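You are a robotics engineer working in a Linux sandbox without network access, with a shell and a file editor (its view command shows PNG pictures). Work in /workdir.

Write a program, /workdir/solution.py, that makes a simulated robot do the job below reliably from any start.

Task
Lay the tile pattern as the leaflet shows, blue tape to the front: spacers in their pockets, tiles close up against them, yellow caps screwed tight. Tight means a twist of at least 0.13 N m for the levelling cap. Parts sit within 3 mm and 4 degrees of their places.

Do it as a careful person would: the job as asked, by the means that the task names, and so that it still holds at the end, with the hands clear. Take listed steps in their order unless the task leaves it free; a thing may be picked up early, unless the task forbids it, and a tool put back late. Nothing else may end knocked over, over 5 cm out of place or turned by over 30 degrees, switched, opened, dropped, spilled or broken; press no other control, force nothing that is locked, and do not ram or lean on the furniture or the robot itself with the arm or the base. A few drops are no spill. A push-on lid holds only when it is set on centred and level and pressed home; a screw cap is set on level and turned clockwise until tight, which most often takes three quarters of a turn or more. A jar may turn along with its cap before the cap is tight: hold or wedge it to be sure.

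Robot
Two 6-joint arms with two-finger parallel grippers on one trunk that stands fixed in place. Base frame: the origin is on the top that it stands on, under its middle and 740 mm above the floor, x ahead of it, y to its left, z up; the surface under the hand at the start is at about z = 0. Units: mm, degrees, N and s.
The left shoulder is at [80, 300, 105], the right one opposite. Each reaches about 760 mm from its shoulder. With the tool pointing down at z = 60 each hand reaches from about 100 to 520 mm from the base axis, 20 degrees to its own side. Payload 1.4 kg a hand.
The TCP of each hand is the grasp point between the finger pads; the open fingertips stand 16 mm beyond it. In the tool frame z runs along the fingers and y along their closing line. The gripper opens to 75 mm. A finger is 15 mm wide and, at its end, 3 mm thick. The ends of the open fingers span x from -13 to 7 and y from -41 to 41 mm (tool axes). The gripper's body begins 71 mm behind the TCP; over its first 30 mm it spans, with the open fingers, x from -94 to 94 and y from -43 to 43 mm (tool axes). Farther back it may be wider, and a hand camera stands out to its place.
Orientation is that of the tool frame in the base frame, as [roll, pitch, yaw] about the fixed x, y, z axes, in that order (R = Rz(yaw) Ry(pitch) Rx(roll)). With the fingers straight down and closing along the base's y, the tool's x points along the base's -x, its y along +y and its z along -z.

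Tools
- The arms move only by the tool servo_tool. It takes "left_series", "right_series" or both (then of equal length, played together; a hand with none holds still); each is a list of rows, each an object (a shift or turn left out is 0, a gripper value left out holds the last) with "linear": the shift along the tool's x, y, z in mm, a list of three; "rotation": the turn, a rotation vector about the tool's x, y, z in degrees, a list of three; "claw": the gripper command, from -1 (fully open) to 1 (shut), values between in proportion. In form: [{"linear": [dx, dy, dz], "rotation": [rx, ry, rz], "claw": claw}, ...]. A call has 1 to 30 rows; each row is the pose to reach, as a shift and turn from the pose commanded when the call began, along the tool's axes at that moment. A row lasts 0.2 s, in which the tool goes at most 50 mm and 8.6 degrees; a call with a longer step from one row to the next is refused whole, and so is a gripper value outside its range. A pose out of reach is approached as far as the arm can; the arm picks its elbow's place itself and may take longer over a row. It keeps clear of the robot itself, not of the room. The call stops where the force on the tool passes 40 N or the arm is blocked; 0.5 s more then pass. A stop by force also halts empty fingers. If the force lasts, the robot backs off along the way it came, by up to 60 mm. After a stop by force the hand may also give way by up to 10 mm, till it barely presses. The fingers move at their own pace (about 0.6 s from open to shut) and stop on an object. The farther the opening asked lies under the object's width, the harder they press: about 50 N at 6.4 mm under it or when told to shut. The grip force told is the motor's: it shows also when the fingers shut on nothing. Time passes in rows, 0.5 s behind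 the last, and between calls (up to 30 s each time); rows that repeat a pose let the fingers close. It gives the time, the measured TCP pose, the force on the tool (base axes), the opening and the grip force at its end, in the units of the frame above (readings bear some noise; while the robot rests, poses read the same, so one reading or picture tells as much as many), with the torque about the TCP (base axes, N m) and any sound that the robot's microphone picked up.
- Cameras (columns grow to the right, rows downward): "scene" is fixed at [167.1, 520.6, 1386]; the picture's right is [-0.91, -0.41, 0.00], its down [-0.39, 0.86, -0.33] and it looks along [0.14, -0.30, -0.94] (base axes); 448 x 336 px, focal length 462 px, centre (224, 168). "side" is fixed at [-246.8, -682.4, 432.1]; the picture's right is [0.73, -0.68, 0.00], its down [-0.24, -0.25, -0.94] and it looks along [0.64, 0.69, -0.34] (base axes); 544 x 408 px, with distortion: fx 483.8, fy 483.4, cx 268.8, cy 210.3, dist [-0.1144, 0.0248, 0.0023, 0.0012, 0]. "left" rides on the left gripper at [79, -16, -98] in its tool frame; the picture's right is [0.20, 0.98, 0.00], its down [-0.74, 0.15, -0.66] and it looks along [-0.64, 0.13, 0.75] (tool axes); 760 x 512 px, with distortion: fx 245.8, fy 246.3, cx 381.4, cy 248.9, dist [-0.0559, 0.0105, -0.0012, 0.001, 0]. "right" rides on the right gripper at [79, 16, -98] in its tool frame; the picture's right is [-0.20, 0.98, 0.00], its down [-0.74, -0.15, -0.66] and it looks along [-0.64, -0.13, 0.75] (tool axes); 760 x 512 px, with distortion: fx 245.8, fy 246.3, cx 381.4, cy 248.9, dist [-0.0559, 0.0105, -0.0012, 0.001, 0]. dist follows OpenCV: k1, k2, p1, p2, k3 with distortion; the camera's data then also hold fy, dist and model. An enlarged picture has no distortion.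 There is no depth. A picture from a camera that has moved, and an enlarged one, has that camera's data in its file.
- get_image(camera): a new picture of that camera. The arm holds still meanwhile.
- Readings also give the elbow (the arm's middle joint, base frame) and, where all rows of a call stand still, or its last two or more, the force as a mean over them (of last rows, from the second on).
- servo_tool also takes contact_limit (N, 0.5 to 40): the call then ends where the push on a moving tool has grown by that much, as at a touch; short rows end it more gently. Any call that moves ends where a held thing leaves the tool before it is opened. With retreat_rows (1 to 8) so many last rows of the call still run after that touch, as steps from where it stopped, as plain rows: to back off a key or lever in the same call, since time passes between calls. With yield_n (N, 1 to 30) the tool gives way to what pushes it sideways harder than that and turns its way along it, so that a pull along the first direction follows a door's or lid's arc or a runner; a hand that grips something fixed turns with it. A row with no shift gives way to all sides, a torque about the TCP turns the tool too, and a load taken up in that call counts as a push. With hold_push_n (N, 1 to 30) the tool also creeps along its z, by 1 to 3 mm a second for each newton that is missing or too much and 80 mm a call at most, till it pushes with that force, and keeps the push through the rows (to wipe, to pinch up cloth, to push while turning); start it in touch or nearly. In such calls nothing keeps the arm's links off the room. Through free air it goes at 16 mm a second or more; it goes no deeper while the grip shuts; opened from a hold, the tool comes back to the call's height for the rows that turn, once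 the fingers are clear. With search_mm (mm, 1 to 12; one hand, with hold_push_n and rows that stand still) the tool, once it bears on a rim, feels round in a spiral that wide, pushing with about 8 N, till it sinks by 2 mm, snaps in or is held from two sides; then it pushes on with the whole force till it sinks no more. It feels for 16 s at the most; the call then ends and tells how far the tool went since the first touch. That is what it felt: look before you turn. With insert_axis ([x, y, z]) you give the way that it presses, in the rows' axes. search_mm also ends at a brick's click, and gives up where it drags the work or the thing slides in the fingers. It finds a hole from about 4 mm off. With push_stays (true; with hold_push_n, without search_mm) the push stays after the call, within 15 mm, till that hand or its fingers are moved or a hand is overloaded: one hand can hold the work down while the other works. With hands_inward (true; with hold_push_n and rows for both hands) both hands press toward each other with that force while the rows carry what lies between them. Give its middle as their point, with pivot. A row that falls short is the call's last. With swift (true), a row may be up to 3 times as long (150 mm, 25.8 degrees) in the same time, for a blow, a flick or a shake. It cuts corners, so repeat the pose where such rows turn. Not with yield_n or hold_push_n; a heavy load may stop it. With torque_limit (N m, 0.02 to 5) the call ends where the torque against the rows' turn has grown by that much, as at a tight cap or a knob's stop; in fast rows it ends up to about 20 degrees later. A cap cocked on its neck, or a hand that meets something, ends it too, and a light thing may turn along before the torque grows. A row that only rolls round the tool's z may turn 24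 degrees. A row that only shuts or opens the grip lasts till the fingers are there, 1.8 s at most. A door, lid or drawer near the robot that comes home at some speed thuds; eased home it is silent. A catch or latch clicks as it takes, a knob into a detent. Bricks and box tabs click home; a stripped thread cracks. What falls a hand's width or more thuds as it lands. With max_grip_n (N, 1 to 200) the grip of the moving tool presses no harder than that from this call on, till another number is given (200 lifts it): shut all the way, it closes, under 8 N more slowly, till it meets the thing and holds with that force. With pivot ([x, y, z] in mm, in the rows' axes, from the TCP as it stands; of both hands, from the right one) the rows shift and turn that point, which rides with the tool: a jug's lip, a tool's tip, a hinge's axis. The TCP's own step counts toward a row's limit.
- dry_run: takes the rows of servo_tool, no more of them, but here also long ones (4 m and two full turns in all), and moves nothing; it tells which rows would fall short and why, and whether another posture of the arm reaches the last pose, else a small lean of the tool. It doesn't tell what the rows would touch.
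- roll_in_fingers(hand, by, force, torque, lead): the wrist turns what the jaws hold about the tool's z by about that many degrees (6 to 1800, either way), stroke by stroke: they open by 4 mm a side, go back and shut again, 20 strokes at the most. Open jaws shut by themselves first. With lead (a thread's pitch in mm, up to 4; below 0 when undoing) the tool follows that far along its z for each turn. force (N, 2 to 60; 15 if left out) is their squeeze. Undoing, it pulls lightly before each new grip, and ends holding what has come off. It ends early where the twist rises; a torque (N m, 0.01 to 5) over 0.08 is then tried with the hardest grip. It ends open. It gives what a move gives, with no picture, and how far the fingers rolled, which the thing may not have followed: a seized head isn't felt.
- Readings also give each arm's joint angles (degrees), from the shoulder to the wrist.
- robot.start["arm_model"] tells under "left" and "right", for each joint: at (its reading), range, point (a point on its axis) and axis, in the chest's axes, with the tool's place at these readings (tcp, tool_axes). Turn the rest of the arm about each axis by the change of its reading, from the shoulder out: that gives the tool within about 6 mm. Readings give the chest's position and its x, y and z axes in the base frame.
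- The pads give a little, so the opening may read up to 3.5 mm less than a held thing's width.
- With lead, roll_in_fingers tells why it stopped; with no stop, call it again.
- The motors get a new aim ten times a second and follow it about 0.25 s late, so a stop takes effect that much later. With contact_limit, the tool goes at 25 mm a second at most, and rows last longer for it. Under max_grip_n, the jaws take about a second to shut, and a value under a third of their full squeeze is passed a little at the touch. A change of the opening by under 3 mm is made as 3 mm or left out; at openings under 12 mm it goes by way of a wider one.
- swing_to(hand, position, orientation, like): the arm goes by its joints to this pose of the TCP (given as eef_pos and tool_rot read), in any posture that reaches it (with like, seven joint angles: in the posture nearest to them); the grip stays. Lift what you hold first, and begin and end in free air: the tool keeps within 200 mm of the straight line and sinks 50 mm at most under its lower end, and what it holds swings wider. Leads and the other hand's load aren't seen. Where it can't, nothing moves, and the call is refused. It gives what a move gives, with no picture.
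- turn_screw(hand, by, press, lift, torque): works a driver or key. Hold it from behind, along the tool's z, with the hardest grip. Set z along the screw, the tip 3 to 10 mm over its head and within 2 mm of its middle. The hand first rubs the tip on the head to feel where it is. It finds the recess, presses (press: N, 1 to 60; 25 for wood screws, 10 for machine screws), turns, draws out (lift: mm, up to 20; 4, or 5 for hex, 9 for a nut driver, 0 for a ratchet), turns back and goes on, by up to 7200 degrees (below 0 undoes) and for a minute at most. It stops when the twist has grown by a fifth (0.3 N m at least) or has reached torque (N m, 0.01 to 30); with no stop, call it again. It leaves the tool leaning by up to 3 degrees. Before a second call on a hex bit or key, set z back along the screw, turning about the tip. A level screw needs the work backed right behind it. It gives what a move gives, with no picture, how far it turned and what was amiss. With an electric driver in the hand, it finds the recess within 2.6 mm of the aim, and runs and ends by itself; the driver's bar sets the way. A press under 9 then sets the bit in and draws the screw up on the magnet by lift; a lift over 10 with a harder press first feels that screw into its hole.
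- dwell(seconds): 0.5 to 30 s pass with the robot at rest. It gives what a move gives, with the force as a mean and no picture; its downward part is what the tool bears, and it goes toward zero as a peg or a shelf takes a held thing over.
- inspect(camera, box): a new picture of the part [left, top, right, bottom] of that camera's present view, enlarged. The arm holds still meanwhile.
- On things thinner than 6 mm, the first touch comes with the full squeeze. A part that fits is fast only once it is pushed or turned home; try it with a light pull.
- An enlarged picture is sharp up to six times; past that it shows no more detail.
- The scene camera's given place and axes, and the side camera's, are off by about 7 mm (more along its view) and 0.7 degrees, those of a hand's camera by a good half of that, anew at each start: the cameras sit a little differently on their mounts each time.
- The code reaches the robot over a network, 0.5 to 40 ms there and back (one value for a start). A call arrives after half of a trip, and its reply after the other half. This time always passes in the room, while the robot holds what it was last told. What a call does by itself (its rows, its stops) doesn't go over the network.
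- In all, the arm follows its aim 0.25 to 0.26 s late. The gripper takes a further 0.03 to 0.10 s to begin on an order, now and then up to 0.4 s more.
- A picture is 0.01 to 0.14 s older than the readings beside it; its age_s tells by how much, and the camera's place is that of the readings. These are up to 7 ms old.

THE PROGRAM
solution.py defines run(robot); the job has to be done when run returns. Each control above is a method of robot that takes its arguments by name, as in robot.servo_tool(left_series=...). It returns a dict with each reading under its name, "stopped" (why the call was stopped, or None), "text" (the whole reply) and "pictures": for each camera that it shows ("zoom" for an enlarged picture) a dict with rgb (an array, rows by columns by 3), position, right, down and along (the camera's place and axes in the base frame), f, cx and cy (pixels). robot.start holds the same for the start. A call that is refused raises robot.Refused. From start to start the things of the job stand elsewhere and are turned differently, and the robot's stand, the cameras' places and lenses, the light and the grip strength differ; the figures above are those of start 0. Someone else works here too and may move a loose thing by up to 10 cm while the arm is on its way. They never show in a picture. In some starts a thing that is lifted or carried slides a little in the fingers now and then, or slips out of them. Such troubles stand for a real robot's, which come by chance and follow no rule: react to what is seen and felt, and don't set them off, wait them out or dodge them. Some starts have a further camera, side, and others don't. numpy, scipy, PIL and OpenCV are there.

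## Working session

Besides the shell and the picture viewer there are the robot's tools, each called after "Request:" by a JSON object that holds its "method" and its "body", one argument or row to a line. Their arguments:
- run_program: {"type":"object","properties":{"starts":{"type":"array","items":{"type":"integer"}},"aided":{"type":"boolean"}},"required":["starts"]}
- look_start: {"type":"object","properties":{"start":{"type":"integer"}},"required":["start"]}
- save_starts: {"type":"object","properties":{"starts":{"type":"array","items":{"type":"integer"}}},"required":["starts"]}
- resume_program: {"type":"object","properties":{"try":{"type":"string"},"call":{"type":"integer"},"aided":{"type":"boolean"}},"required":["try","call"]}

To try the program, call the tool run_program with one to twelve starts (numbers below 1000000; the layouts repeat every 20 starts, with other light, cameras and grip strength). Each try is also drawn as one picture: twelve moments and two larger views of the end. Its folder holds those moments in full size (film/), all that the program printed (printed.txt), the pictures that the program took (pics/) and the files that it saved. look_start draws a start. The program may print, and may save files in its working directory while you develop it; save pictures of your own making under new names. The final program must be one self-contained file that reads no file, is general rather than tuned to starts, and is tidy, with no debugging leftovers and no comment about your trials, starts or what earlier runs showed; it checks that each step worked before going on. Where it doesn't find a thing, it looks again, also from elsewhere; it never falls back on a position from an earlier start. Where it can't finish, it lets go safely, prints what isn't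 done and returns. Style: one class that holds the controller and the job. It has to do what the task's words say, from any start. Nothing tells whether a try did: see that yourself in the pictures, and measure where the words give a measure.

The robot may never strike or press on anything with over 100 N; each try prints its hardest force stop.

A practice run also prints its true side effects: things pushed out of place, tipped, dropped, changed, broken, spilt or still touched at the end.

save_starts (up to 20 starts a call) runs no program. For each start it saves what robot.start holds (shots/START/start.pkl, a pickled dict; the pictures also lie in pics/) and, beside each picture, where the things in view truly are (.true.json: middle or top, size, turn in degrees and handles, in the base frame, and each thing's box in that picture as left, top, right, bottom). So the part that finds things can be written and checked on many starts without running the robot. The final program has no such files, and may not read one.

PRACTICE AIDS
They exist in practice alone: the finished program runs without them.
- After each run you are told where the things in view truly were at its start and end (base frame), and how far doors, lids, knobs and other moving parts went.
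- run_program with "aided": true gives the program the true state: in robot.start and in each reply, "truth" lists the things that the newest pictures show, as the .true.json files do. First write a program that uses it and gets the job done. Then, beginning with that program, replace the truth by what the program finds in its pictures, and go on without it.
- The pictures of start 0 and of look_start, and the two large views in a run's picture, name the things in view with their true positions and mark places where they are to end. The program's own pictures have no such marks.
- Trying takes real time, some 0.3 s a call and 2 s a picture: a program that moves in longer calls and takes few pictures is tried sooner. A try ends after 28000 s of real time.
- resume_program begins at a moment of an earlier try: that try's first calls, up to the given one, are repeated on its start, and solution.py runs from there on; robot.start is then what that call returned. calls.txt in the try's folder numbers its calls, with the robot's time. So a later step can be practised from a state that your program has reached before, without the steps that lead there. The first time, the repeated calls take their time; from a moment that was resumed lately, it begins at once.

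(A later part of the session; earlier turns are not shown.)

```bash
cd /workdir && cmp solution.py tmp/solution_042.py && echo same && wc -l solution.py && cat src/[a-z]_*.py | cmp - solution.py && echo src_same; ls
```

```text
same
1739 solution.py
src_same
__pycache__
dev
pics
runs
shots
solution.py
src
start0
tmp
```

```bash
cd /workdir && cat src/e_motion.py
```

```text
class TileSetter:
    """Drives the two arms and does the job. A step that fails its check raises RuntimeError and is tried again."""

    def __init__(self, robot):
        self.robot = robot
        self.reply = robot.start
        self.arms = {hand: make_arm(robot.start, hand) for hand in HANDS}
        self.active = None
        self.level = 2 * BOARD_THICKNESS
        self.board = None
        self.parts = []
        self.hints = []
        self.letdowns = []
        self.stock_known = False
        self.failed_routes = []
        self.steps = leaflet_steps()

    # Moving

    def hand(self, arm):
        """Where the hand truly is."""
        return true_chain(arm, (arm.motors - arm.play)[None])[0][0]

    def opening(self, arm):
        return self.reply[arm.name + "_gripper_width"]

    def take_reading(self, arm, reply):
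        self.reply = reply
        arm.motors = motor_angles(arm, reply)

    def resume(self, arm):
        """After a stop, the servo holds the pose that it has reached."""
        arm.command, arm.goal = tool_reading(self.reply, arm.name), arm.motors - arm.play

    def send(self, arm, commands, opening=None, **options):
        """Has the servo follow these commanded poses."""
        poses, last, pace = [], arm.command, 3 if options.get("swift") else 1
        for command in commands:
            step = untwist(inv(last) @ command)
            poses += list(between(last, command, int(max(norm(step[:3]) / 46, norm(step[3:]) / 8) / pace) + 1))
            last = command
        for first in range(0, len(poses), 30):
            batch = np.array(poses[first:first + 30])
            rows = [{"linear": step[:3].tolist(), "rotation": step[3:].tolist()} for step in untwist(inv(arm.command) @ batch)]
            if opening is not None:
                rows[0]["claw"] = float(np.clip(1 - 2 * opening / FULL_OPENING, -1, 1))
            self.take_reading(arm, self.robot.servo_tool(**{arm.name + "_series": rows}, **options))
            arm.command = batch[-1]
            short = "out of reach" in self.reply["text"] and norm(untwist(inv(arm.command) @ tool_reading(self.reply, arm.name))) > 6
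            if self.reply["stopped"] or short:
                self.resume(arm)
                raise RuntimeError(self.reply["stopped"] or "the arm fell short")

    def follow(self, arm, path, **options):
        """Takes the joints through these angles, commanding ahead of them by their sag, friction and backlash."""
        commands = []
        for angles in path:
            moves = np.abs(angles - arm.goal) > 0.03
            arm.drive = np.where(moves, np.sign(angles - arm.goal), arm.drive)
            arm.goal = np.where(moves, angles, arm.goal)
            commands.append(arm.goal + arm.sag + arm.drive * (FRICTION + BACKLASH))
        arm.play = arm.drive * BACKLASH
        self.send(arm, chain(arm, np.clip(commands, arm.limits[:, 0] + 0.1, arm.limits[:, 1] - 0.1))[0], **options)

    def trim(self, arm, gain=1.0):
        """Learns from where the joints came to rest in free air."""
        lag = arm.goal + arm.play - arm.motors
        if np.abs(lag).max() < 2.5:
            arm.sag = np.clip(arm.sag + gain * lag, -2, 2)
        else:
            arm.command = chain(arm, (arm.motors + arm.sag + arm.drive * FRICTION)[None])[0][0]
            arm.goal = arm.motors - arm.play

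    def joints_for(self, arm, poses, near=None, slack=1):
        angles, room = solve_leaning(arm, np.array(poses), near)
        if room.min() < -slack:
            raise RuntimeError("a pose is out of reach")
        return np.clip(angles, arm.limits[:, 0] + 0.4, arm.limits[:, 1] - 0.4)

    def move(self, arm, *targets, step=10, **options):
        """Straight moves from pose to pose."""
        poses = [true_chain(arm, arm.goal[None])[0][0]]
        for target in targets:
            change = untwist(inv(poses[-1]) @ target)
            poses += list(between(poses[-1], target, int(max(norm(change[:3]) / step, norm(change[3:]) / 6)) + 1))
        self.follow(arm, self.joints_for(arm, poses[1:], arm.goal, 4), **options)

    def miss(self, arm, target):
        """The fingertips' shift and turn from where they would be at the target."""
        return untwist(frame(z=-FINGERTIP) @ inv(target) @ self.hand(arm) @ frame(z=FINGERTIP))

    def aim(self, arm, target, within, **options):
        """Comes down on the target till the fingertips are that near; the joints take the same way each time."""
        if strain(arm, target[None])[0] == np.inf and solve(arm, target[None], arm.goal)[1][0] < 0.3:
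            raise RuntimeError("a pose is out of reach")
        height = max(self.hand(arm)[2, 3] - target[2, 3], 6)
        for _ in range(4):
            path = self.joints_for(arm, [frame(z=z) @ target for z in np.r_[np.arange(height, 7, -12), 6, 6, 6, 3, 0]], arm.goal, 12)
            path[:-3] += SWERVE
            self.follow(arm, path, **options)
            miss = self.miss(arm, target)
            if norm(miss[:3]) < within and norm(miss[3:]) < 0.7 * within:
                return
            if norm(miss[:3]) > 12:
                raise RuntimeError("the hand is held up")
            self.trim(arm, 0.5)
            height = 6

    def travel(self, arm, target, **options):
        """Up, across above everything, and down to the target."""
        if self.active not in (None, arm):
            self.park(self.active)
        self.active = arm
        here = self.hand(arm)
        hanging = max(FINGERTIP, norm(arm.held.in_hand[:3, 3])) + 8 if arm.held else FINGERTIP
        level = self.level + HEIGHT["spacer"] + 14 + hanging
        tops = np.array([frame(z=max(level - pose[2, 3], 0)) @ pose for pose in (here, target)])
        rise = self.joints_for(arm, between(here, tops[0], int((tops[0, 2, 3] - here[2, 3]) / 14) + 1), arm.motors, 20)
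        fall = self.joints_for(arm, [tops[1], *between(tops[1], target, int((tops[1, 2, 3] - target[2, 3]) / 14) + 1)], None, 12)
        change = fall[0] - rise[-1]
        count = int(max(norm(tops[1, :3, 3] - tops[0, :3, 3]) / 34, np.abs(change).max() / 7)) + 2
        share = np.linspace(0, 1, count + 1)[1:-1]
        share -= 0.07 * np.sin(2 * np.pi * share)
        swing = rise[-1] + share[:, None] * change
        poses = true_chain(arm, swing)[0]
        outward = poses[:, :2, 3] - arm.foot[:2]
        radii = norm(outward, axis=1)
        bulge = (1 - np.cos(np.radians(change[0] / 2))) * 4 * share * (1 - share) * radii
        poses[:, :2, 3] += np.maximum(-bulge, 10 - clearance(arm, swing))[:, None] * outward / radii[:, None]
        poses[:, 2, 3] = tops[0, 2, 3] + share * (tops[1, 2, 3] - tops[0, 2, 3])
        across, room = solve_leaning(arm, poses, swing)
        self.follow(arm, np.r_[rise, np.where(room[:, None] > -1, across, swing), fall], **options)
        self.trim(arm, 0.4)

    def park(self, arm):
        """Takes the arm out of the other one's way."""
        self.active = arm
        self.travel(arm, frame(*arm.foot[:2], 150, 25 * SIDE[arm.name]) @ frame(x=250) @ DOWN)
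        self.active = None

    def set_fingers(self, arm, opening, **options):
        self.send(arm, [arm.command], opening, **options)
```

```bash
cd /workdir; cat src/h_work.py
```

```text
    # Taking and setting down

    def take(self, part, route):
        """Grips a part after a close look at it."""
        arm, kind = route.arm, part.kind
        self.travel(arm, frame(z=HEIGHT[kind] - GRIP[kind].tips + 22) @ part.pose @ route.grip, opening=route.opening)
        view = self.look_closely(arm, kind, part.pose, margin=16)
        if not self.sight_part([view], part, *((9, 4) if tilt_of(part.pose) > 5 else (14, 1))):
            self.forget(part)
            raise RuntimeError(f"the {kind} is not where it was")
        self.confirm_colour(view, part)
        self.aim(arm, part.pose @ route.grip, 2)
        self.set_fingers(arm, 0, max_grip_n=200)
        if not self.holds(arm, part):
            self.forget(part)
            raise RuntimeError(f"the fingers missed the {kind}")
        in_hand = inv(self.hand(arm)) @ part.pose
        part.in_hand = frame(y=-apply(in_hand, [0, 0, GRIP[kind].tips])[1]) @ in_hand
        arm.held, arm.taken_at = part, Record(hand=self.hand(arm), pose=self.hand(arm) @ part.in_hand)

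    def holds(self, arm, part):
        return -5 < self.opening(arm) - GRIP[part.kind].width < 3

    def sight_both(self, arm, place):
        """Sees the held part and the board; gives the hand's pose that has the part at the place."""
        part = arm.held
        if not self.holds(arm, part):
            raise RuntimeError(f"the {part.kind} has slipped out of the fingers")
        part.pose = self.hand(arm) @ part.in_hand
        views = [self.look(arm), self.look_closely(arm, part.kind, part.pose, self.board @ place)]
        self.sight_board(views)
        self.sight_held(arm, views[1:])
        return self.board @ place @ inv(part.in_hand)

    def lower(self, arm, place, top, bottom, allowed):
        """Taps the held part down from top to bottom over a place, till the hand gets within allowed of the bottom."""
        part, bias = arm.held, np.zeros(2)
        for attempt in range(12):
            goal = self.sight_both(arm, place) if attempt % 3 == 2 else self.board @ place @ inv(part.in_hand)
            self.move(arm, frame(*bias, top) @ goal, frame(*bias, top) @ goal, frame(*bias, bottom) @ goal, step=5)
            landed = (self.hand(arm) @ part.in_hand - self.board @ place)[:3, 3]
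            if landed[2] < bottom + allowed:
                return
            bias = np.clip(bias - 0.5 * landed[:2], -3, 3)
            self.move(arm, frame(z=top - landed[2]) @ levelled(self.hand(arm) @ part.in_hand) @ inv(part.in_hand))
        raise RuntimeError(f"the {part.kind} does not go down")

    def set_down(self, arm, place, rise, press):
        """Lowers the held part from that height into a place on the board, aiming press beyond it, and lets go once it is down."""
        part = arm.held
        approach = OVER_STEMS if part.kind == "tile" else rise
        self.travel(arm, frame(z=approach + 5) @ levelled(self.board, self.level) @ place @ inv(part.in_hand))
        if approach > rise:
            goal = self.sight_both(arm, place)
            self.move(arm, frame(z=approach + 5) @ goal, frame(z=rise + 5) @ goal)
        self.aim(arm, frame(z=rise) @ self.sight_both(arm, place), 1.6)
        if rise > 20:
            self.lower(arm, place, rise, rise - 11, 4.5)
            rise = min(rise - 11, 13)
        tips_below = max(-apply(inv(part.in_hand), [7, 0, FINGERTIP])[2], 0)
        self.lower(arm, place, rise, tips_below - press, press + 2.4)
        self.let_go(arm)
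        self.check(arm, part, place[2, 3])

    def let_go(self, arm):
        """Opens the fingers and lifts them clear."""
        part, kind = arm.held, arm.held.kind
        part.pose = self.hand(arm) @ part.in_hand
        self.set_fingers(arm, GRIP[kind].loose)
        arm.held = part.in_hand = None
        self.lift(arm, HEIGHT[kind] - GRIP[kind].tips + 22)

    def lift(self, arm, height):
        self.move(arm, frame(z=height) @ true_chain(arm, arm.goal[None])[0][0])

    def check(self, arm, part, level):
        """Measures where a part lies on the board, at about this level; looks again from higher up if need be."""
        for reach, tilt in ((6, 3), (14, 6)):
            views = [self.look(arm), self.look_closely(arm, part.kind, part.pose, margin=reach + 2)]
            self.sight_board(views, part)
            lies_flat = part.kind == "tile" and self.sight_part(views[1:], part, reach, 0.15, level)
            if lies_flat or self.sight_part(views[1:], part, reach, tilt):
                return
            self.lift(arm, 20)
        if not part.slot:
            self.forget(part)
        raise RuntimeError(f"the {part.kind} is not where it was set down")

    def offset(self, part, place):
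        """A part's shift from a place, its turn from it and its tilt."""
        pose = inv(self.board @ place) @ part.pose
        return pose[:3, 3], wrap(yaw_of(pose), 360 / GRIP[part.kind].alike) * (part.kind != "cap"), tilt_of(pose)

    def sits(self, part, place, slack=0):
        shift, turn, tilt = self.offset(part, place)
        return norm(shift[:2]) < 2.4 + slack and shift[2] < 2.2 and abs(turn) < 3.2 + slack and tilt < 3.5 + slack

    # Pushing and screwing home

    def gap_of(self, slot):
        """How far a tile of an outer row lies out from its home, and how much that grows with each mm along it."""
        shift, turn, _ = self.offset(slot.part, slot.home)
        return np.sign(slot.home[1, 3]) * np.array([shift[1], np.radians(turn)])

    def lies_close(self, slot, slack=0):
        gap, slope = self.gap_of(slot)
        at_spacers = gap - 45 * slope * np.sign(slot.home[0, 3] or -slope)
        return max(at_spacers - 0.7, gap - 1.1, abs(np.degrees(slope)) - 2) < slack and self.sits(slot.part, slot.home)

    def push_line(self, slot, along, lag):
        """Where the fingertips start, touch, end and draw back to in a push at this point along a tile's outer edge."""
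        (gap, slope), side = self.gap_of(slot), np.sign(slot.home[1, 3])
        x, out = self.offset(slot.part, slot.home)[0][0] + along + np.clip(along, -5, 5), gap + slope * along
        return [self.board @ slot.home @ frame(x, side * (28.6 + y), 1) for y in (out + 5, out + 0.5, -lag, 4 - lag)]

    def push(self, slot, along, lag):
        """Pushes a tile of an outer row with the shut fingers, near this point along its edge, aiming lag beyond its home."""
        part = slot.part
        for along in (along, along / 3, 0):
            start, _, end, _ = self.push_line(slot, along, lag)
            arm, grip = self.handiest(part, grips_on("tile"), 0, (start, 8), (end, 0))
            if arm:
                break
        else:
            raise RuntimeError("the tile can't be pushed")
        above = frame(z=26) @ start @ grip
        if arm is not self.active or norm(untwist(inv(above) @ self.hand(arm)) / [1, 1, 1, 0.3, 0.3, 0.3]) > 90:
            self.travel(arm, above, opening=0)
            self.check(arm, part, 0)
        start, touch, end, back = (pose @ grip for pose in self.push_line(slot, along, lag))
        self.move(arm, frame(z=26) @ start, opening=0)
        self.aim(arm, start, 1.6)
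        self.move(arm, touch, end, end, step=2.5)
        self.move(arm, back, frame(z=26) @ start)
        part.pose = self.board @ slot.home @ frame(*self.offset(part, slot.home)[0][:2] / [1, 3])
        self.check(arm, part, 0)

    def push_home(self, slot):
        """Pushes a tile of an outer row till it lies against its spacers; if it jams, at the end that lags."""
        lag, last_gap = 1.8 if slot.home[0, 3] else 3.5, np.inf
        for _ in range(6):
            if self.lies_close(slot):
                return
            gap, slope = self.gap_of(slot)
            jammed = gap > last_gap - 0.5 and abs(np.degrees(slope)) > 1
            self.push(slot, PUSH_SPAN * np.sign(slope) if jammed else np.clip(1040 * slope / max(gap, 0.5), -PUSH_SPAN, PUSH_SPAN), lag)
            lag, last_gap = min(lag + 0.8, 4), gap

    def turn_cap(self, stroke, axis, turns, **options):
        """Takes the hand about a cap's axis through these clockwise turns, along the thread; gives the torque on it."""
        poses = [axis @ frame(z=-CAP_PITCH * turn / 360, yaw=-turn) @ stroke.grip for turn in turns]
        self.follow(stroke.arm, self.joints_for(stroke.arm, poses, None, 4), **options)
        return self.reply[stroke.arm.name + "_ft_torque"][2]

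    def fasten(self, slot):
        """Screws a cap tight. That rocks its spacer, so the tiles that are still loose are looked over just before it clamps them."""
        def clamps(cap, tile):
            return norm(cap.home[:2, 3] - tile.home[:2, 3]) < 70

        stroke, tight = self.stroke_for(slot), [cap for cap in self.slots("cap") if cap.done]
        if self.offset(slot.part, slot.home)[0][2] > 1.5:
            self.screw_down(slot, stroke, 3.5)
            self.review_tiles([tile for tile in self.slots("tile") if clamps(slot, tile) and not any(clamps(cap, tile) for cap in tight)])
        self.screw_down(slot, stroke)

    def screw_down(self, slot, stroke, floor=-np.inf):
        """Spins a cap down in long strokes with a light grip, to this height over the tiles or till it can be tightened."""
        cap, arm, heights, stopped = slot.part, stroke.arm, [np.inf], False
        self.travel(arm, frame(z=30) @ self.board @ levelled(inv(self.board) @ cap.pose, yaw=0) @ stroke.grip, opening=GRIP["cap"].loose)
        self.check(arm, cap, None)
        for _ in range(40):
            axis, height = self.board @ levelled(inv(self.board) @ cap.pose, yaw=0), self.offset(cap, slot.home)[0][2]
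            if height < floor:
                break
            if norm(self.miss(arm, axis @ stroke.grip)[:3]) > 2.2:
                self.aim(arm, axis @ stroke.grip, 2)
            if height < 2 and (stopped or height > heights[-1] - 0.4):
                turned = self.tighten(stroke, axis, max(np.median(stroke.drags), 0.03))
                if turned < stroke.sweep:
                    break
            elif len(heights) > 5 and height > heights[-5] - 0.8:
                if height > CAP_SEAT - 1.5:
                    cap.slot = slot.part = None
                raise RuntimeError("the cap does not run down")
            else:
                turned, stopped = self.spin(stroke, axis)
            heights.append(height)
            self.set_fingers(arm, GRIP["cap"].loose)
            back = np.r_[np.arange(turned - 10, 0, -20), 0, 0, 0]
            sunk = frame(z=-min(CAP_PITCH * turned / 360, height))
            stroke.drags.append(-self.turn_cap(stroke, sunk @ axis, back, swift=True))
            cap.pose = sunk @ cap.pose
            if not self.sight_part([self.look_closely(arm, "cap", cap.pose)], cap, 5, 2):
                raise RuntimeError("the cap is not seen on its spacer")
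        else:
            raise RuntimeError("the cap does not get tight")
        self.set_fingers(arm, GRIP["cap"].loose)
        self.lift(arm, 30)
        self.check(arm, cap, None)

    def spin(self, stroke, axis):
        """One stroke with a grip that slips before it does harm; gives how far it went and whether the twist stopped it."""
        self.set_fingers(stroke.arm, 0, max_grip_n=10)
        turns = np.r_[2, 6, 12, 20, np.linspace(32, stroke.sweep, max(stroke.sweep - 10, 0) // 13)]
        try:
            self.turn_cap(stroke, frame(z=-1) @ axis, turns, swift=True, torque_limit=0.15)
        except RuntimeError as stop:
            if "torque" not in str(stop):
                raise
            heading = bearing((axis @ stroke.grip)[:3, 1]) - bearing(self.hand(stroke.arm)[:3, 1])
            return wrap(heading - 90) + 90, True
        return stroke.sweep, False

    def tighten(self, stroke, axis, drag):
        """Turns on degree by degree with a firm grip till the twist, less the wrist's own drag, is enough; gives how far that was."""
        self.set_fingers(stroke.arm, 0, max_grip_n=40)
        turned, twist_felt = 0, 0
        while twist_felt < CAP_TWIST and turned < stroke.sweep:
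            turned += 1.2 if twist_felt > 0.04 or turned < 5 else 3
            twist_felt = self.turn_cap(stroke, frame(z=-1) @ axis, [turned] * 4) - drag
            if twist_felt > CAP_TWIST - 0.02:
                twist_felt = np.mean([self.turn_cap(stroke, frame(z=-1) @ axis, [turned]) for _ in range(4)]) - drag
        return turned

    # The job

    def bring(self, part, slot, route):
        """Carries a part along a route, and sees that it sits at its slot's place, if it has one."""
        self.failed_routes.append(route)
        self.take(part, route)
        self.set_down(route.arm, route.place, route.rise, 4 if slot else 0)
        if slot:
            if not self.sits(part, slot.place, 3 * (slot.place != slot.home).any()):
                raise RuntimeError(f"the {part.kind} does not sit in its place")
            part.slot, slot.part = slot, part
        self.failed_routes = []

    def stand_up(self, part, route):
        """Turns a fallen part upright in the air and lets it go just over a resting place, where it is then looked for."""
        self.failed_routes.append(route)
        self.take(part, route)
        self.travel(route.arm, route.release)
        self.let_go(route.arm)
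        self.forget(part, dropped=True)

    def finish(self, slot):
        """Pushes or screws a part home, and sees that it sits there."""
        if slot.kind == "cap":
            self.fasten(slot)
        elif slot.kind == "tile" and slot.home[1, 3]:
            self.push_home(slot)
        if not self.sits(slot.part, slot.home, 0.4):
            raise RuntimeError(f"the {slot.kind} is not home")
        shift, turn, _ = self.offset(slot.part, slot.home)
        slot.part.pose = self.board @ slot.home @ frame(*shift[:2] / 2, 0, turn / 2)
        slot.done = True

    def review(self, slot, slack):
        """Measures a laid tile anew and pushes it back if it has been nudged; tells whether it had been."""
        part, (u, v) = slot.part, slot.home[:2, 3]
        slot.done = False
        arm, grip = self.handiest(part, grips_on("tile", TILE_SHIFTS), GRIP["tile"].loose, (frame(z=13) @ part.pose, 0))
        if not arm:
            raise RuntimeError("the tile can't be looked at")
        self.travel(arm, frame(z=30) @ part.pose @ grip, opening=GRIP["tile"].loose)
        self.check(arm, part, 0)
        swing = self.offset(part, slot.home)[0][1]
        if v and not self.lies_close(slot, slack):
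            self.finish(slot)
        elif u and not v and abs(swing) > 1.8 + slack:
            beside = next(other for other in self.slots("tile") if other.home[0, 3] == u and other.home[1, 3] * swing > 0)
            self.push(beside, PUSH_SPAN * np.sign(u), 4.5)
        else:
            slot.done = self.sits(part, slot.home, 0.4)
            return False
        return True

    def review_tiles(self, slots):
        """Work on one part may nudge the tiles near it; looks these over till none needs another push."""
        for slack in (0.3, 0.6, 0.9):
            pushed = False
            for slot in sorted(slots, key=lambda slot: slot.home[0, 3]):
                try:
                    pushed |= self.persist(self.review, slot, slack)
                except RuntimeError as reason:
                    print("A tile may not be home:", reason)
            if not pushed:
                return

    def put_back(self, arm):
        """Sets the held part down where it was taken."""
        part, taken = arm.held, arm.taken_at
        self.travel(arm, frame(z=14) @ taken.hand)
        self.move(arm, taken.hand, taken.hand, step=5)
        self.let_go(arm)
        part.pose = taken.pose

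    def recover(self):
        """Frees both hands after a setback."""
        for arm in self.arms.values():
            part = arm.held
            if part and self.holds(arm, part):
                self.put_back(arm)
            elif part:
                part.pose, part.in_hand, arm.held = self.hand(arm) @ part.in_hand, None, None
                self.forget(part, dropped=True)
            elif arm is self.active and 3 < self.opening(arm) < 70:
                self.set_fingers(arm, min(self.opening(arm) + 10, FULL_OPENING))

    def persist(self, action, *arguments):
        """Does an action; after a setback, frees the hands and takes it up again."""
        for attempt in range(8):
            try:
                if attempt:
                    self.recover()
                return action(*arguments)
            except (RuntimeError, self.robot.Refused) as setback:
                reason = setback
                print("Setback:", reason)
        raise RuntimeError(reason)

    def advance(self, step):
        """Does the next thing that one of the leaflet's steps needs."""
        unfinished = [slot for slot in step if slot.part and not slot.done]
        if unfinished:
            return self.finish(unfinished[0])
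        self.take_stock(step)
        for part in filter(has_fallen, self.parts):
            route = self.righting(part)
            if route.cost < np.inf:
                return self.stand_up(part, route)
        return self.bring(*self.next_move(step))

    def do_step(self, step):
        for _ in range(6 * len(step)):
            self.persist(self.advance, step)
            if all(slot.done for slot in step):
                return
        raise RuntimeError(f"the {step[0].kind}s don't get to their places")

    def prepare(self):
        """Finds the board, calibrates both arms on it, and then finds the parts."""
        for arm in self.arms.values():
            self.park(arm)
        if self.board is None:
            self.find_board()
        for arm in self.arms.values():
            if not is_calibrated(arm):
                self.calibrate_arm(arm)
        for side in (-1, 1):
            for x, y in ((130, 260), (130, 410), (30, 410), (-70, 410), (-70, 260), (30, 260)):
                self.survey(self.board[:2, 3] + [x, side * y])

    def withdraw(self):
        self.recover()
        for arm in sorted(self.arms.values(), key=lambda arm: arm is not self.active):
            self.park(arm)

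    def work(self):
        """Does the job, and tells what is left undone."""
        try:
            self.persist(self.prepare)
            *laying, capping = self.steps
            for step in laying:
                self.do_step(step)
            self.review_tiles(self.slots("tile"))
            self.do_step(capping)
        except Exception as reason:
            print("Gave up:", reason)
        try:
            self.persist(self.withdraw)
        except RuntimeError as reason:
            print("The hands may not be clear:", reason)
        left = [f"{slot.sort} at {slot.home[:2, 3]}" for step in self.steps for slot in step if not slot.done]
        print("Not done: " + ", ".join(left) if left else "All parts are home and the caps are tight.")
```

```bash
cd /workdir && cat src/z_run.py; cat runs/042_start802/printed.txt; ls runs/042_start802; cat tmp/held.py; cat dev/seq.py; cat dev/resume.sh; cat dev/build.sh
```

```text
def run(robot):
    TileSetter(robot).work()
Setback: the hand is held up
Setback: the hand is held up
Setback: the hand is held up
Setback: the hand is held up
Setback: the hand is held up
Setback: the hand is held up
Setback: the hand is held up
Setback: the hand is held up
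All parts are home and the caps are tight.
calls.txt
film
film.png
pics
printed.txt
solution.py
import sys; sys.path.insert(0,'/workdir/dev')
from lib import *
np.set_printoptions(precision=1,suppress=True,linewidth=220,sign=' ')
r=Run('runs/'+sys.argv[1]); a,b=int(sys.argv[2]),int(sys.argv[3]); calls={e['n']:e for e in r.log if e['kind']=='call'}
for e in r.log:
    if e['kind']=='follow' and a<=e['n']<=b:
        A=e['after']; c=calls[e['n']]; h=A['name']
        print(e['n'],e['by'],e['rows'],'goal',e['goal'],'lag',e['goal']-A['motors'],'sag',A['sag'],'drive',A['drive'].astype(int),'F',np.array(c['r'][h+'_ft_force']),'cmd-read',untwist(inv(A['command'])@tool_reading(c['r'],h))[:3], c['r']['text'][:60].replace('\n',' ') if 'reach' in c['r']['text'] else '')
import sys, json, glob, os, numpy as np
# python3 dev/seq.py RUN [from to] : pictures in order with the point of the z=24 plane that their middle shows
d='runs/'+sys.argv[1]; a,b=(int(sys.argv[2]),int(sys.argv[3])) if len(sys.argv)>2 else (0,9999)
rows=[l.split() for l in open(d+'/calls.txt')]; calls=[r for r in rows if r[3]!='servo_tool']
files=[f for f in sorted(glob.glob(d+'/pics/*.png'),key=lambda f:int(os.path.basename(f).split('_')[0])) if not os.path.basename(f).startswith('000')]
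out=[]; last=0
for f,r in zip(files,calls):
    n=int(r[0]); gap=n-last-1; last=n
    if not a<=n<=b: continue
    c=json.load(open(f[:-3]+'json')); name=os.path.basename(f)[:-4]
    if 'zoom' in name:
        from PIL import Image; w,h=Image.open(f).size
        ray=np.array(c['along'])+np.array(c['right'])*(w/2-c['cx'])/c['f']+np.array(c['down'])*(h/2-c['cy'])/c['f']; p=np.array(c['position']); q=p+ray*(24-p[2])/ray[2]
        out.append('%s%s(%d,%d)'%('.'*gap,name.replace('_zoom','z'),q[0],q[1]))
    else: out.append('%s%s'%('.'*gap,name.replace('_left','L').replace('_right','R')))
print(len(files),len(calls)); print(' '.join(out))
# sh dev/resume.sh run call dev/eN.py : solution.py with the snapshot of that call embedded as SNAP, SNAPN
cd /workdir; python3 - "$1" "$2" <<'P'
import sys,pickle,base64
D=pickle.load(open(f'runs/{sys.argv[1]}/log.pkl','rb')); n=int(sys.argv[2]); print('snaps',sorted(D['snaps']))
open('tmp/snap.py','w').write('SNAP=%r\nSNAPN=%d\n'%(base64.b64encode(D['snaps'][n]).decode(),n))
P
sh dev/build.sh tmp/snap.py "$3"; ls -la solution.py
cd /workdir; cat src/[a-y]_*.py dev/harness.py "$@" > solution.py; python3 -m py_compile solution.py
```

```bash
cd /workdir && cat src/d_kin.py src/g_plan.py
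```

```text
# Kinematics. An arm's model holds its joints' offsets, gains and sag, and the offsets of its foot and its hand.

def make_arm(start, hand):
    given, chest = start["arm_model"][hand], np.array(start["chest position"], float)
    axes = np.array(given["axis"], float)[JOINTS]
    tool = np.eye(4)
    tool[:3, :3] = Rotation.from_matrix(np.array(given["tool_axes"]).T).as_matrix()
    tool[:3, 3] = given["tcp"] + chest
    arm = Record(name=hand, axes=axes / norm(axes, axis=1)[:, None], points=np.array(given["point"])[JOINTS] + chest,
                 zero=np.array(given["at"])[JOINTS], limits=np.array(given["range"])[JOINTS], tool=tool,
                 model=np.zeros(len(MODEL_SPREAD)), sightings=[], held=None, taken_at=None, sag=np.zeros(6), drive=np.zeros(6),
                 play=np.zeros(6), fingers_found=False, command=tool_reading(start, hand))
    arm.foot = arm.points[0]
    arm.motors = arm.goal = motor_angles(arm, start)
    arm.camera = inv(arm.command) @ camera_pose(start["pictures"][hand])
    arm.lens = make_view(start["pictures"][hand], np.eye(4))
    return arm


def tool_reading(reply, hand):
    pose = np.eye(4)
    pose[:3, :3] = Rotation.from_euler("xyz", reply[hand + "_tool_rot"], degrees=True).as_matrix()
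    pose[:3, 3] = reply[hand + "_eef_pos"]
    return pose


def motor_angles(arm, reply):
    """The joint angles, made finer by the reading of the tool's pose."""
    angles = np.array(reply[arm.name + "_joint angles"], float)[JOINTS]
    finer = solve(arm, tool_reading(reply, arm.name)[None], angles, chain)[0][0]
    return np.clip(finer, angles - 0.05, angles + 0.05)


def chain(arm, angles):
    """Tool poses as the motors tell them for rows of joint angles, and their Jacobians."""
    count = len(angles)
    turns = Rotation.from_rotvec(((angles - arm.zero)[..., None] * arm.axes).reshape(-1, 3), degrees=True)
    steps = np.tile(np.eye(4), (count, 6, 1, 1))
    steps[..., :3, :3] = turns.as_matrix().reshape(count, 6, 3, 3)
    steps[..., :3, 3] = arm.points - np.einsum("njab,jb->nja", steps[..., :3, :3], arm.points)
    for joint in range(1, 6):
        steps[:, joint] = steps[:, joint - 1] @ steps[:, joint]
    poses = steps[:, 5] @ arm.tool
    axes = np.einsum("njab,jb->nja", steps[..., :3, :3], arm.axes)
    points = np.einsum("njab,jb->nja", steps[..., :3, :3], arm.points) + steps[..., :3, 3]
    speeds = np.radians(np.cross(axes, poses[:, None, :3, 3] - points))
    return poses, np.concatenate([speeds, axes], 2).transpose(0, 2, 1)


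def true_chain(arm, angles, model=None):
    """The same for the hand as it truly stands."""
    model = arm.model if model is None else model
    bent = angles + model[:6] + model[6:12] * np.radians(angles - MID_POSTURE)
    bent[:, 1:4] += model[12:15] * chain(arm, angles)[1][:, 2, 1:4] / 5
    poses, jacobians = chain(arm, bent)
    foot = frame(*arm.foot)
    return foot @ twist(model[15:21]) @ inv(foot) @ poses @ twist(model[21:27]), jacobians


def solve(arm, targets, near=None, forward=true_chain):
    """Joint angles for these tool poses, and how many degrees they keep from the joints' limits."""
    if near is None:
        toward = bearing(targets[:, :3, 3] - 44 * targets[:, :3, 0] - 150 * targets[:, :3, 2] - arm.foot)
        heading = bearing(targets[:, :3, 1]) - 90
        near = np.tile(MID_POSTURE, (len(targets), 1)).astype(float)
        near[:, 0] = toward * arm.axes[0, 2]
        near[:, 5] = wrap(heading - toward) * np.sign(arm.axes[5, 2])
    angles = np.array(np.broadcast_to(near, (len(targets), 6)))
    for _ in range(12):
        poses, jacobians = forward(arm, angles)
        turn = Rotation.from_matrix(targets[:, :3, :3] @ poses[:, :3, :3].transpose(0, 2, 1)).as_rotvec(degrees=True)
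        error = np.c_[targets[:, :3, 3] - poses[:, :3, 3], turn]
        if np.abs(error).max() < 0.01:
            break
        back = jacobians.transpose(0, 2, 1)
        step = np.linalg.solve(back @ jacobians + 1e-3 * np.eye(6), back @ error[..., None])[..., 0]
        angles += step * np.minimum(1, 25 / (np.abs(step).max(1, keepdims=True) + 1e-9))
    room = np.minimum(angles - arm.limits[:, 0], arm.limits[:, 1] - angles).min(1)
    return angles, np.where(np.abs(error).max(1) < 0.2, room, -90)


def solve_leaning(arm, targets, near=None):
    """As solve, but a pose too far for the elbow is drawn in, and one too high for the wrist leans out about the tips."""
    targets = targets.copy()
    for _ in range(16):
        angles, room = solve(arm, targets, near)
        inward = arm.foot[:2] - targets[:, :2, 3]
        far = ((angles[:, 2] < 16) | (room == -90)) & (norm(inward, axis=1) > 380)
        if far.any():
            targets[far, :2, 3] += 0.012 * inward[far]
            continue
        excess = angles[:, 3] - (arm.limits[3, 1] - 1.5)
        if excess.max() < 0.3:
            break
        toward = np.radians(angles[:, 0] * arm.axes[0, 2])
        axes = np.c_[np.sin(toward), -np.cos(toward), 0 * toward] * np.clip(0.55 * excess, 0, 15)[:, None]
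        tips = targets[:, :3, 3] + FINGERTIP * targets[:, :3, 2]
        targets[:, :3, :3] = Rotation.from_rotvec(axes, degrees=True).as_matrix() @ targets[:, :3, :3]
        targets[:, :3, 3] = tips - FINGERTIP * targets[:, :3, 2]
        near = angles
    return angles, room


def clearance(arm, angles):
    """How far the gripper and its camera keep from the arm's own shoulder."""
    tools = chain(arm, angles)[0]
    cameras, bodies = (tools @ arm.camera)[:, :3, 3], tools @ [-25, 0, -66, 1]
    for_camera = norm(cameras[:, :2] - arm.foot[:2], axis=1) - np.clip(163 - 0.6 * cameras[:, 2], 40, 95)
    for_body = norm(bodies[:, :2] - arm.foot[:2], axis=1) - np.minimum(156, 139 + 0.32 * np.abs(angles[:, 5])) + 0.17 * bodies[:, 2]
    return np.minimum(for_camera, for_body)


def strain(arm, hands):
    """How near these poses are to the arm's limits: 0 well within them, infinite beyond."""
    angles, room = solve(arm, hands)
    spare, bend = clearance(arm, angles), angles[:, 2] - 25
    cost = 2 * np.maximum(8 - room, 0) + np.maximum(15 - spare, 0) + np.maximum(15 - bend, 0)
    return np.where((room > 1.5) & (spare > 0) & (bend > 0), cost, np.inf)


def is_calibrated(arm):
    return arm.fingers_found and len(arm.sightings) >= 4


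def calibrate(arms, board):
    """Fits the arms' models and the level board's pose to the board as the hands saw it; gives that pose."""
    arms = [arm for arm in arms if arm.sightings]
    count = len(MODEL_SPREAD)

    def misfits(values):
        back, parts = inv(frame(*values[:4])), []
        for arm, model in zip(arms, values[4:].reshape(-1, count)):
            hands = true_chain(arm, np.array([s.angles for s in arm.sightings]), model)[0]
            errors = untwist(back @ hands @ arm.camera @ np.array([s.board for s in arm.sightings]))
            errors = errors / np.array([s.doubt for s in arm.sightings])
            parts.append(errors / (1 + np.square(errors).sum(1, keepdims=True) / 30) ** 0.25)
        anchor = (values[:4] - begin[:4]) / [30, 30, 30, 5]
        return np.r_[np.concatenate(parts).ravel(), (values[4:].reshape(-1, count) / MODEL_SPREAD).ravel(), anchor]

    begin = np.r_[board[:3, 3], yaw_of(board), np.concatenate([arm.model for arm in arms])]
    values = least_squares(misfits, begin, x_scale="jac", max_nfev=25).x
    for arm, model in zip(arms, values[4:].reshape(-1, count)):
        arm.model = model
    return frame(*values[:4])


def leaflet_steps():
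    """The leaflet's steps as lists of slots. A slot's part is set down at its place from the height of rise, and ends at home."""
    def slot(kind, sort, home, rise, outward=0, upward=0):
        return Record(kind=kind, sort=sort, home=home, place=frame(0, outward, upward) @ home, rise=rise, part=None, done=False)

    steps = [[slot("spacer", "spacer", frame(u, v, -POCKET_DEPTH), 7) for u, v in POCKETS]]
    for row, colours in PATTERN.items():
        v = ROW_AT[row]
        steps.append([slot("tile", colour, frame(u, v), 13 if v else OVER_STEMS, 5 * np.sign(v)) for u, colour in zip(COLUMN_AT, colours)])
    return steps + [[slot("cap", "cap", frame(u, v, HEIGHT["tile"]), 21, upward=CAP_SEAT) for u, v in POCKETS]]


    # Planning

    def slots(self, kind):
        return [slot for step in self.steps for slot in step if slot.kind == kind]

    def efforts(self, arm, part, pose, rise, opening, *ignored, grips=None):
        """What each grip on a part at this pose costs the arm, by heading and lean; infinite where it can't be had."""
        grips = grips_on(part.kind) if grips is None else grips
        hands = pose @ grips.reshape(-1, 4, 4)
        if norm(pose[:2, 3] - arm.foot[:2]) > 640:
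            return np.full(grips.shape[:-2], np.inf)
        cost = np.maximum(strain(arm, hands), strain(arm, frame(z=rise + 6) @ hands))
        cost += 2 * np.clip(36 - solve(arm, frame(z=OVER_STEMS) @ hands)[0][:, 2], 0, 22)
        others = [other for other in self.parts if not any(other is one for one in (part, *ignored))]
        rails = SHAPES["board"].cloud[SHAPES["board"].cloud[:, 2] > 5]
        points = np.concatenate([apply(self.board, rails)] + [apply(other.pose, SHAPES[other.kind].cloud) for other in others])
        tips = grips @ [0, 0, FINGERTIP, 1]
        local = apply(inv(pose), points)
        points = points[(norm(local, axis=1) < 170) & (local[:, 2] > tips[..., 2].min() + 1.5)]
        cost += np.where(in_the_way(hands, opening, points, 1), np.inf, 10.0 * in_the_way(hands, opening, points, 7))
        return cost.reshape(grips.shape[:-2]) + 0.5 * tilt_of(grips @ DOWN) + 0.6 * norm(tips[..., :2], axis=-1)

    def handiest(self, part, grips, opening, *stations):
        """The arm and the grip that best reach all these poses, each with its rise; no arm if none does."""
        costs = np.array([np.max([self.efforts(arm, part, pose, rise, opening, grips=grips) for pose, rise in stations], 0)
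                          + 20 * (arm is not self.active) for arm in self.arms.values()])
        hand, heading, lean = np.unravel_index(costs.argmin(), costs.shape)
        return self.arms[HANDS[hand]] if costs.min() < np.inf else None, grips[heading, lean]

    def reluctance(self, arm, kind, headings):
        """What speaks against each heading of a grip by this arm, after those that have just failed."""
        tried = [route.heading for route in self.failed_routes if route.arm is arm and route.kind == kind]
        return 2 * (arm is not self.active) + 4 * len(tried) + 8 * np.array([[tried.count(heading)] for heading in range(headings)])

    def route(self, part, start, place, rise):
        """The cheapest way for one arm to carry a part from a pose to a place on the board."""
        grip, best = GRIP[part.kind], Record(cost=np.inf)
        grips = grips_on(part.kind, TILE_SHIFTS if part.kind == "tile" else [0])
        for opening, arm in itertools.product((grip.wide, grip.loose), self.arms.values()):
            taking = self.efforts(arm, part, start, 0, opening, grips=grips) + 30 * (opening < grip.wide)
            taking += self.reluctance(arm, part.kind, len(taking))
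            if taking.min() >= best.cost:
                continue
            setting = self.efforts(arm, part, self.board @ place, rise, grip.loose, *self.neighbours(part, place), grips=grips)
            costs = np.array([taking + np.roll(setting, -turn * len(setting) // grip.alike, 0) for turn in range(grip.alike)])
            turn, heading, lean = np.unravel_index(costs.argmin(), costs.shape)
            if costs.min() < best.cost:
                best = Record(cost=costs.min(), arm=arm, kind=part.kind, heading=heading, grip=grips[heading, lean],
                              opening=opening, rise=rise, place=place @ frame(yaw=turn * 360 / grip.alike))
        return best

    def neighbours(self, part, place):
        """What a part at this place is meant to lie close to: the laid tiles, or the spacer under a cap."""
        if part.kind == "tile":
            return [other for other in self.parts if other.kind == "tile" and other.slot]
        middle = (self.board @ place)[:2, 3]
        return [other for other in self.parts if part.kind == "cap" and other.kind == "spacer" and norm(other.pose[:2, 3] - middle) < 5]

    def resting_places(self, part):
        """Free places on the board, or for a cap on a tile, where a part may wait; those between the arms come first."""
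        others = [other for other in self.parts if other is not part and self.on_board(other)]
        if part.kind == "cap":
            places = [levelled(inv(self.board) @ other.pose, HEIGHT["tile"]) for other in others if other.kind == "tile" and other.slot]
            others = [other for other in others if other.kind != "tile"]
        elif part.kind == "spacer":
            places = [frame(u, v) for u, v in grid(span(110, 55), span(80, 80)) if abs(u) != 55 or v]
        else:
            places = [frame(u, v, 0, yaw) for u, v, yaw in grid(span(90, 45), [-80, 80], span(20, 20))]
            places += [frame(u, v, 0, yaw) for u, v, yaw in grid([-108, 108], [-55, 0, 55], [60, 90, 120])]
        clouds = [apply(inv(self.board) @ other.pose, SHAPES[other.kind].cloud) for other in others]
        points = np.concatenate([np.empty((0, 3)), *clouds])
        size = SHAPES[part.kind].cloud.max(0)[:2]
        places = [place for place in places if (np.abs(apply(inv(place), points))[:, :2] > size + [6, 9]).any(1).all()
                  and (np.abs(apply(place, rectangle(*size, 0)))[:, :2] < [152, 125]).all()]
        return sorted(places, key=lambda place: max(norm((self.board @ place)[:2, 3] - arm.foot[:2]) for arm in self.arms.values()))

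    def relay(self, part, slot):
        """The first half of the cheapest way to a slot by a resting place, with the cost of both halves."""
        best, count = Record(cost=np.inf), 0
        for place in self.resting_places(part):
            first = self.route(part, part.pose, place, 13)
            if first.cost < np.inf:
                first.cost += self.route(part, self.board @ place, slot.place, slot.rise).cost
            best = first if first.cost < best.cost else best
            count += first.cost < np.inf
            if count == 8:
                break
        return best

    def righting(self, part):
        """The cheapest way to grip a fallen part and to let it go over a resting place, upright enough to land on its foot."""
        grip, leans, best = GRIP[part.kind], np.arange(0, 49, 8), Record(cost=np.inf)
        waist = frame(*apply(part.pose, [0, 0, WAIST[part.kind].height]), bearing(part.pose[:3, 2]))
        turns = yawed(np.arange(0, 360, 15))[:, None, None]
        grips, drops = grips_across(part.kind, leans[:5]), turns @ grips_across(part.kind, -leans)
        tilt_left = np.abs(tilt_of(part.pose) - leans[:5, None] - leans)
        for opening, arm in itertools.product((grip.wide, grip.loose), self.arms.values()):
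            taking = self.efforts(arm, part, waist, 0, opening, grips=grips) + 30 * (opening < grip.wide)
            taking += self.reluctance(arm, part.kind, len(taking))
            for place in self.resting_places(part)[:6] if taking.min() < best.cost else []:
                spot = self.board @ place @ frame(z=38)
                setting = self.efforts(arm, part, spot, 0, grip.loose, grips=drops) + 8 * (spot @ turns)[..., 0, 0]
                costs = taking[..., None] + setting[:, :, None] + 2 * tilt_left
                turn, heading, lean, tip = np.unravel_index(costs.argmin(), costs.shape)
                if costs.min() < best.cost:
                    best = Record(cost=costs.min(), arm=arm, kind=part.kind, heading=heading, opening=opening,
                                  grip=inv(part.pose) @ waist @ grips[heading, lean], release=spot @ drops[turn, heading, tip])
        return best

    def next_move(self, step):
        """Shares the loose parts out among the open slots; gives a part, its slot in this step and the way to go."""
        slots = [slot for slot in self.slots(step[0].kind) if slot.part is None]
        parts = [part for part in self.parts if part.kind == step[0].kind and not part.slot and not has_fallen(part)]
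        due = [any(slot is one for one in step) for slot in slots]
        urgent = [part.stray or self.on_board(part) for part in parts]
        routes = [[self.route(part, part.pose, slot.place, slot.rise) if sort_of(part) == slot.sort else None for part in parts]
                  for slot in slots]
        costs = np.array([[min(route.cost, 100) if route else 1e4 for route in row] for row in routes]).reshape(len(slots), len(parts))
        costs += [150 * self.is_doubtful(part) for part in parts]
        costs -= 200 * np.outer(due, urgent)
        shares = set(zip(*linear_sum_assignment(costs)))

        def rank(move):
            """Hard moves come first, while there is room on the board; a row's middle tile comes last."""
            i, j = move
            cost = routes[i][j].cost
            return move not in shares, cost < np.inf, not urgent[j], cost < AWKWARD, slots[i].place[0, 3] == 0, cost

        for i, j in sorted([(i, j) for i, j in np.ndindex(costs.shape) if due[i] and routes[i][j]], key=rank):
            direct = routes[i][j]
            if direct.cost == np.inf or direct.cost > AWKWARD and not self.on_board(parts[j]):
                relay = self.relay(parts[j], slots[i])
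                if relay.cost + 15 < direct.cost:
                    return parts[j], None, relay
            if direct.cost < np.inf:
                return parts[j], slots[i], direct
        wanted = {slot.sort for slot in step if not slot.part}
        self.forget(*[part for part in self.parts if sort_of(part) in wanted and not part.slot])
        raise RuntimeError(f"no {step[0].kind} can be brought to its place")

    def stroke_for(self, slot):
        """The arm that turns a slot's cap best, its grip at the start of a stroke and how far the stroke goes."""
        best = Record(cost=np.inf)
        for arm in self.arms.values():
            costs = self.efforts(arm, slot.part, self.board @ slot.home, 30, GRIP["cap"].loose, *self.neighbours(slot.part, slot.home))
            for count in range(4, 15):
                worst = np.max([np.roll(costs, back, 0) for back in range(count)], 0) - 6 * count + 8 * (arm is not self.active)
                if worst.min() < best.cost:
                    grip = grips_on("cap")[np.unravel_index(worst.argmin(), worst.shape)]
                    best = Record(cost=worst.min(), arm=arm, grip=frame(z=2) @ grip, sweep=15 * (count - 1), drags=[])
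        if best.cost == np.inf:
            raise RuntimeError("the cap can't be turned")
        return best
```

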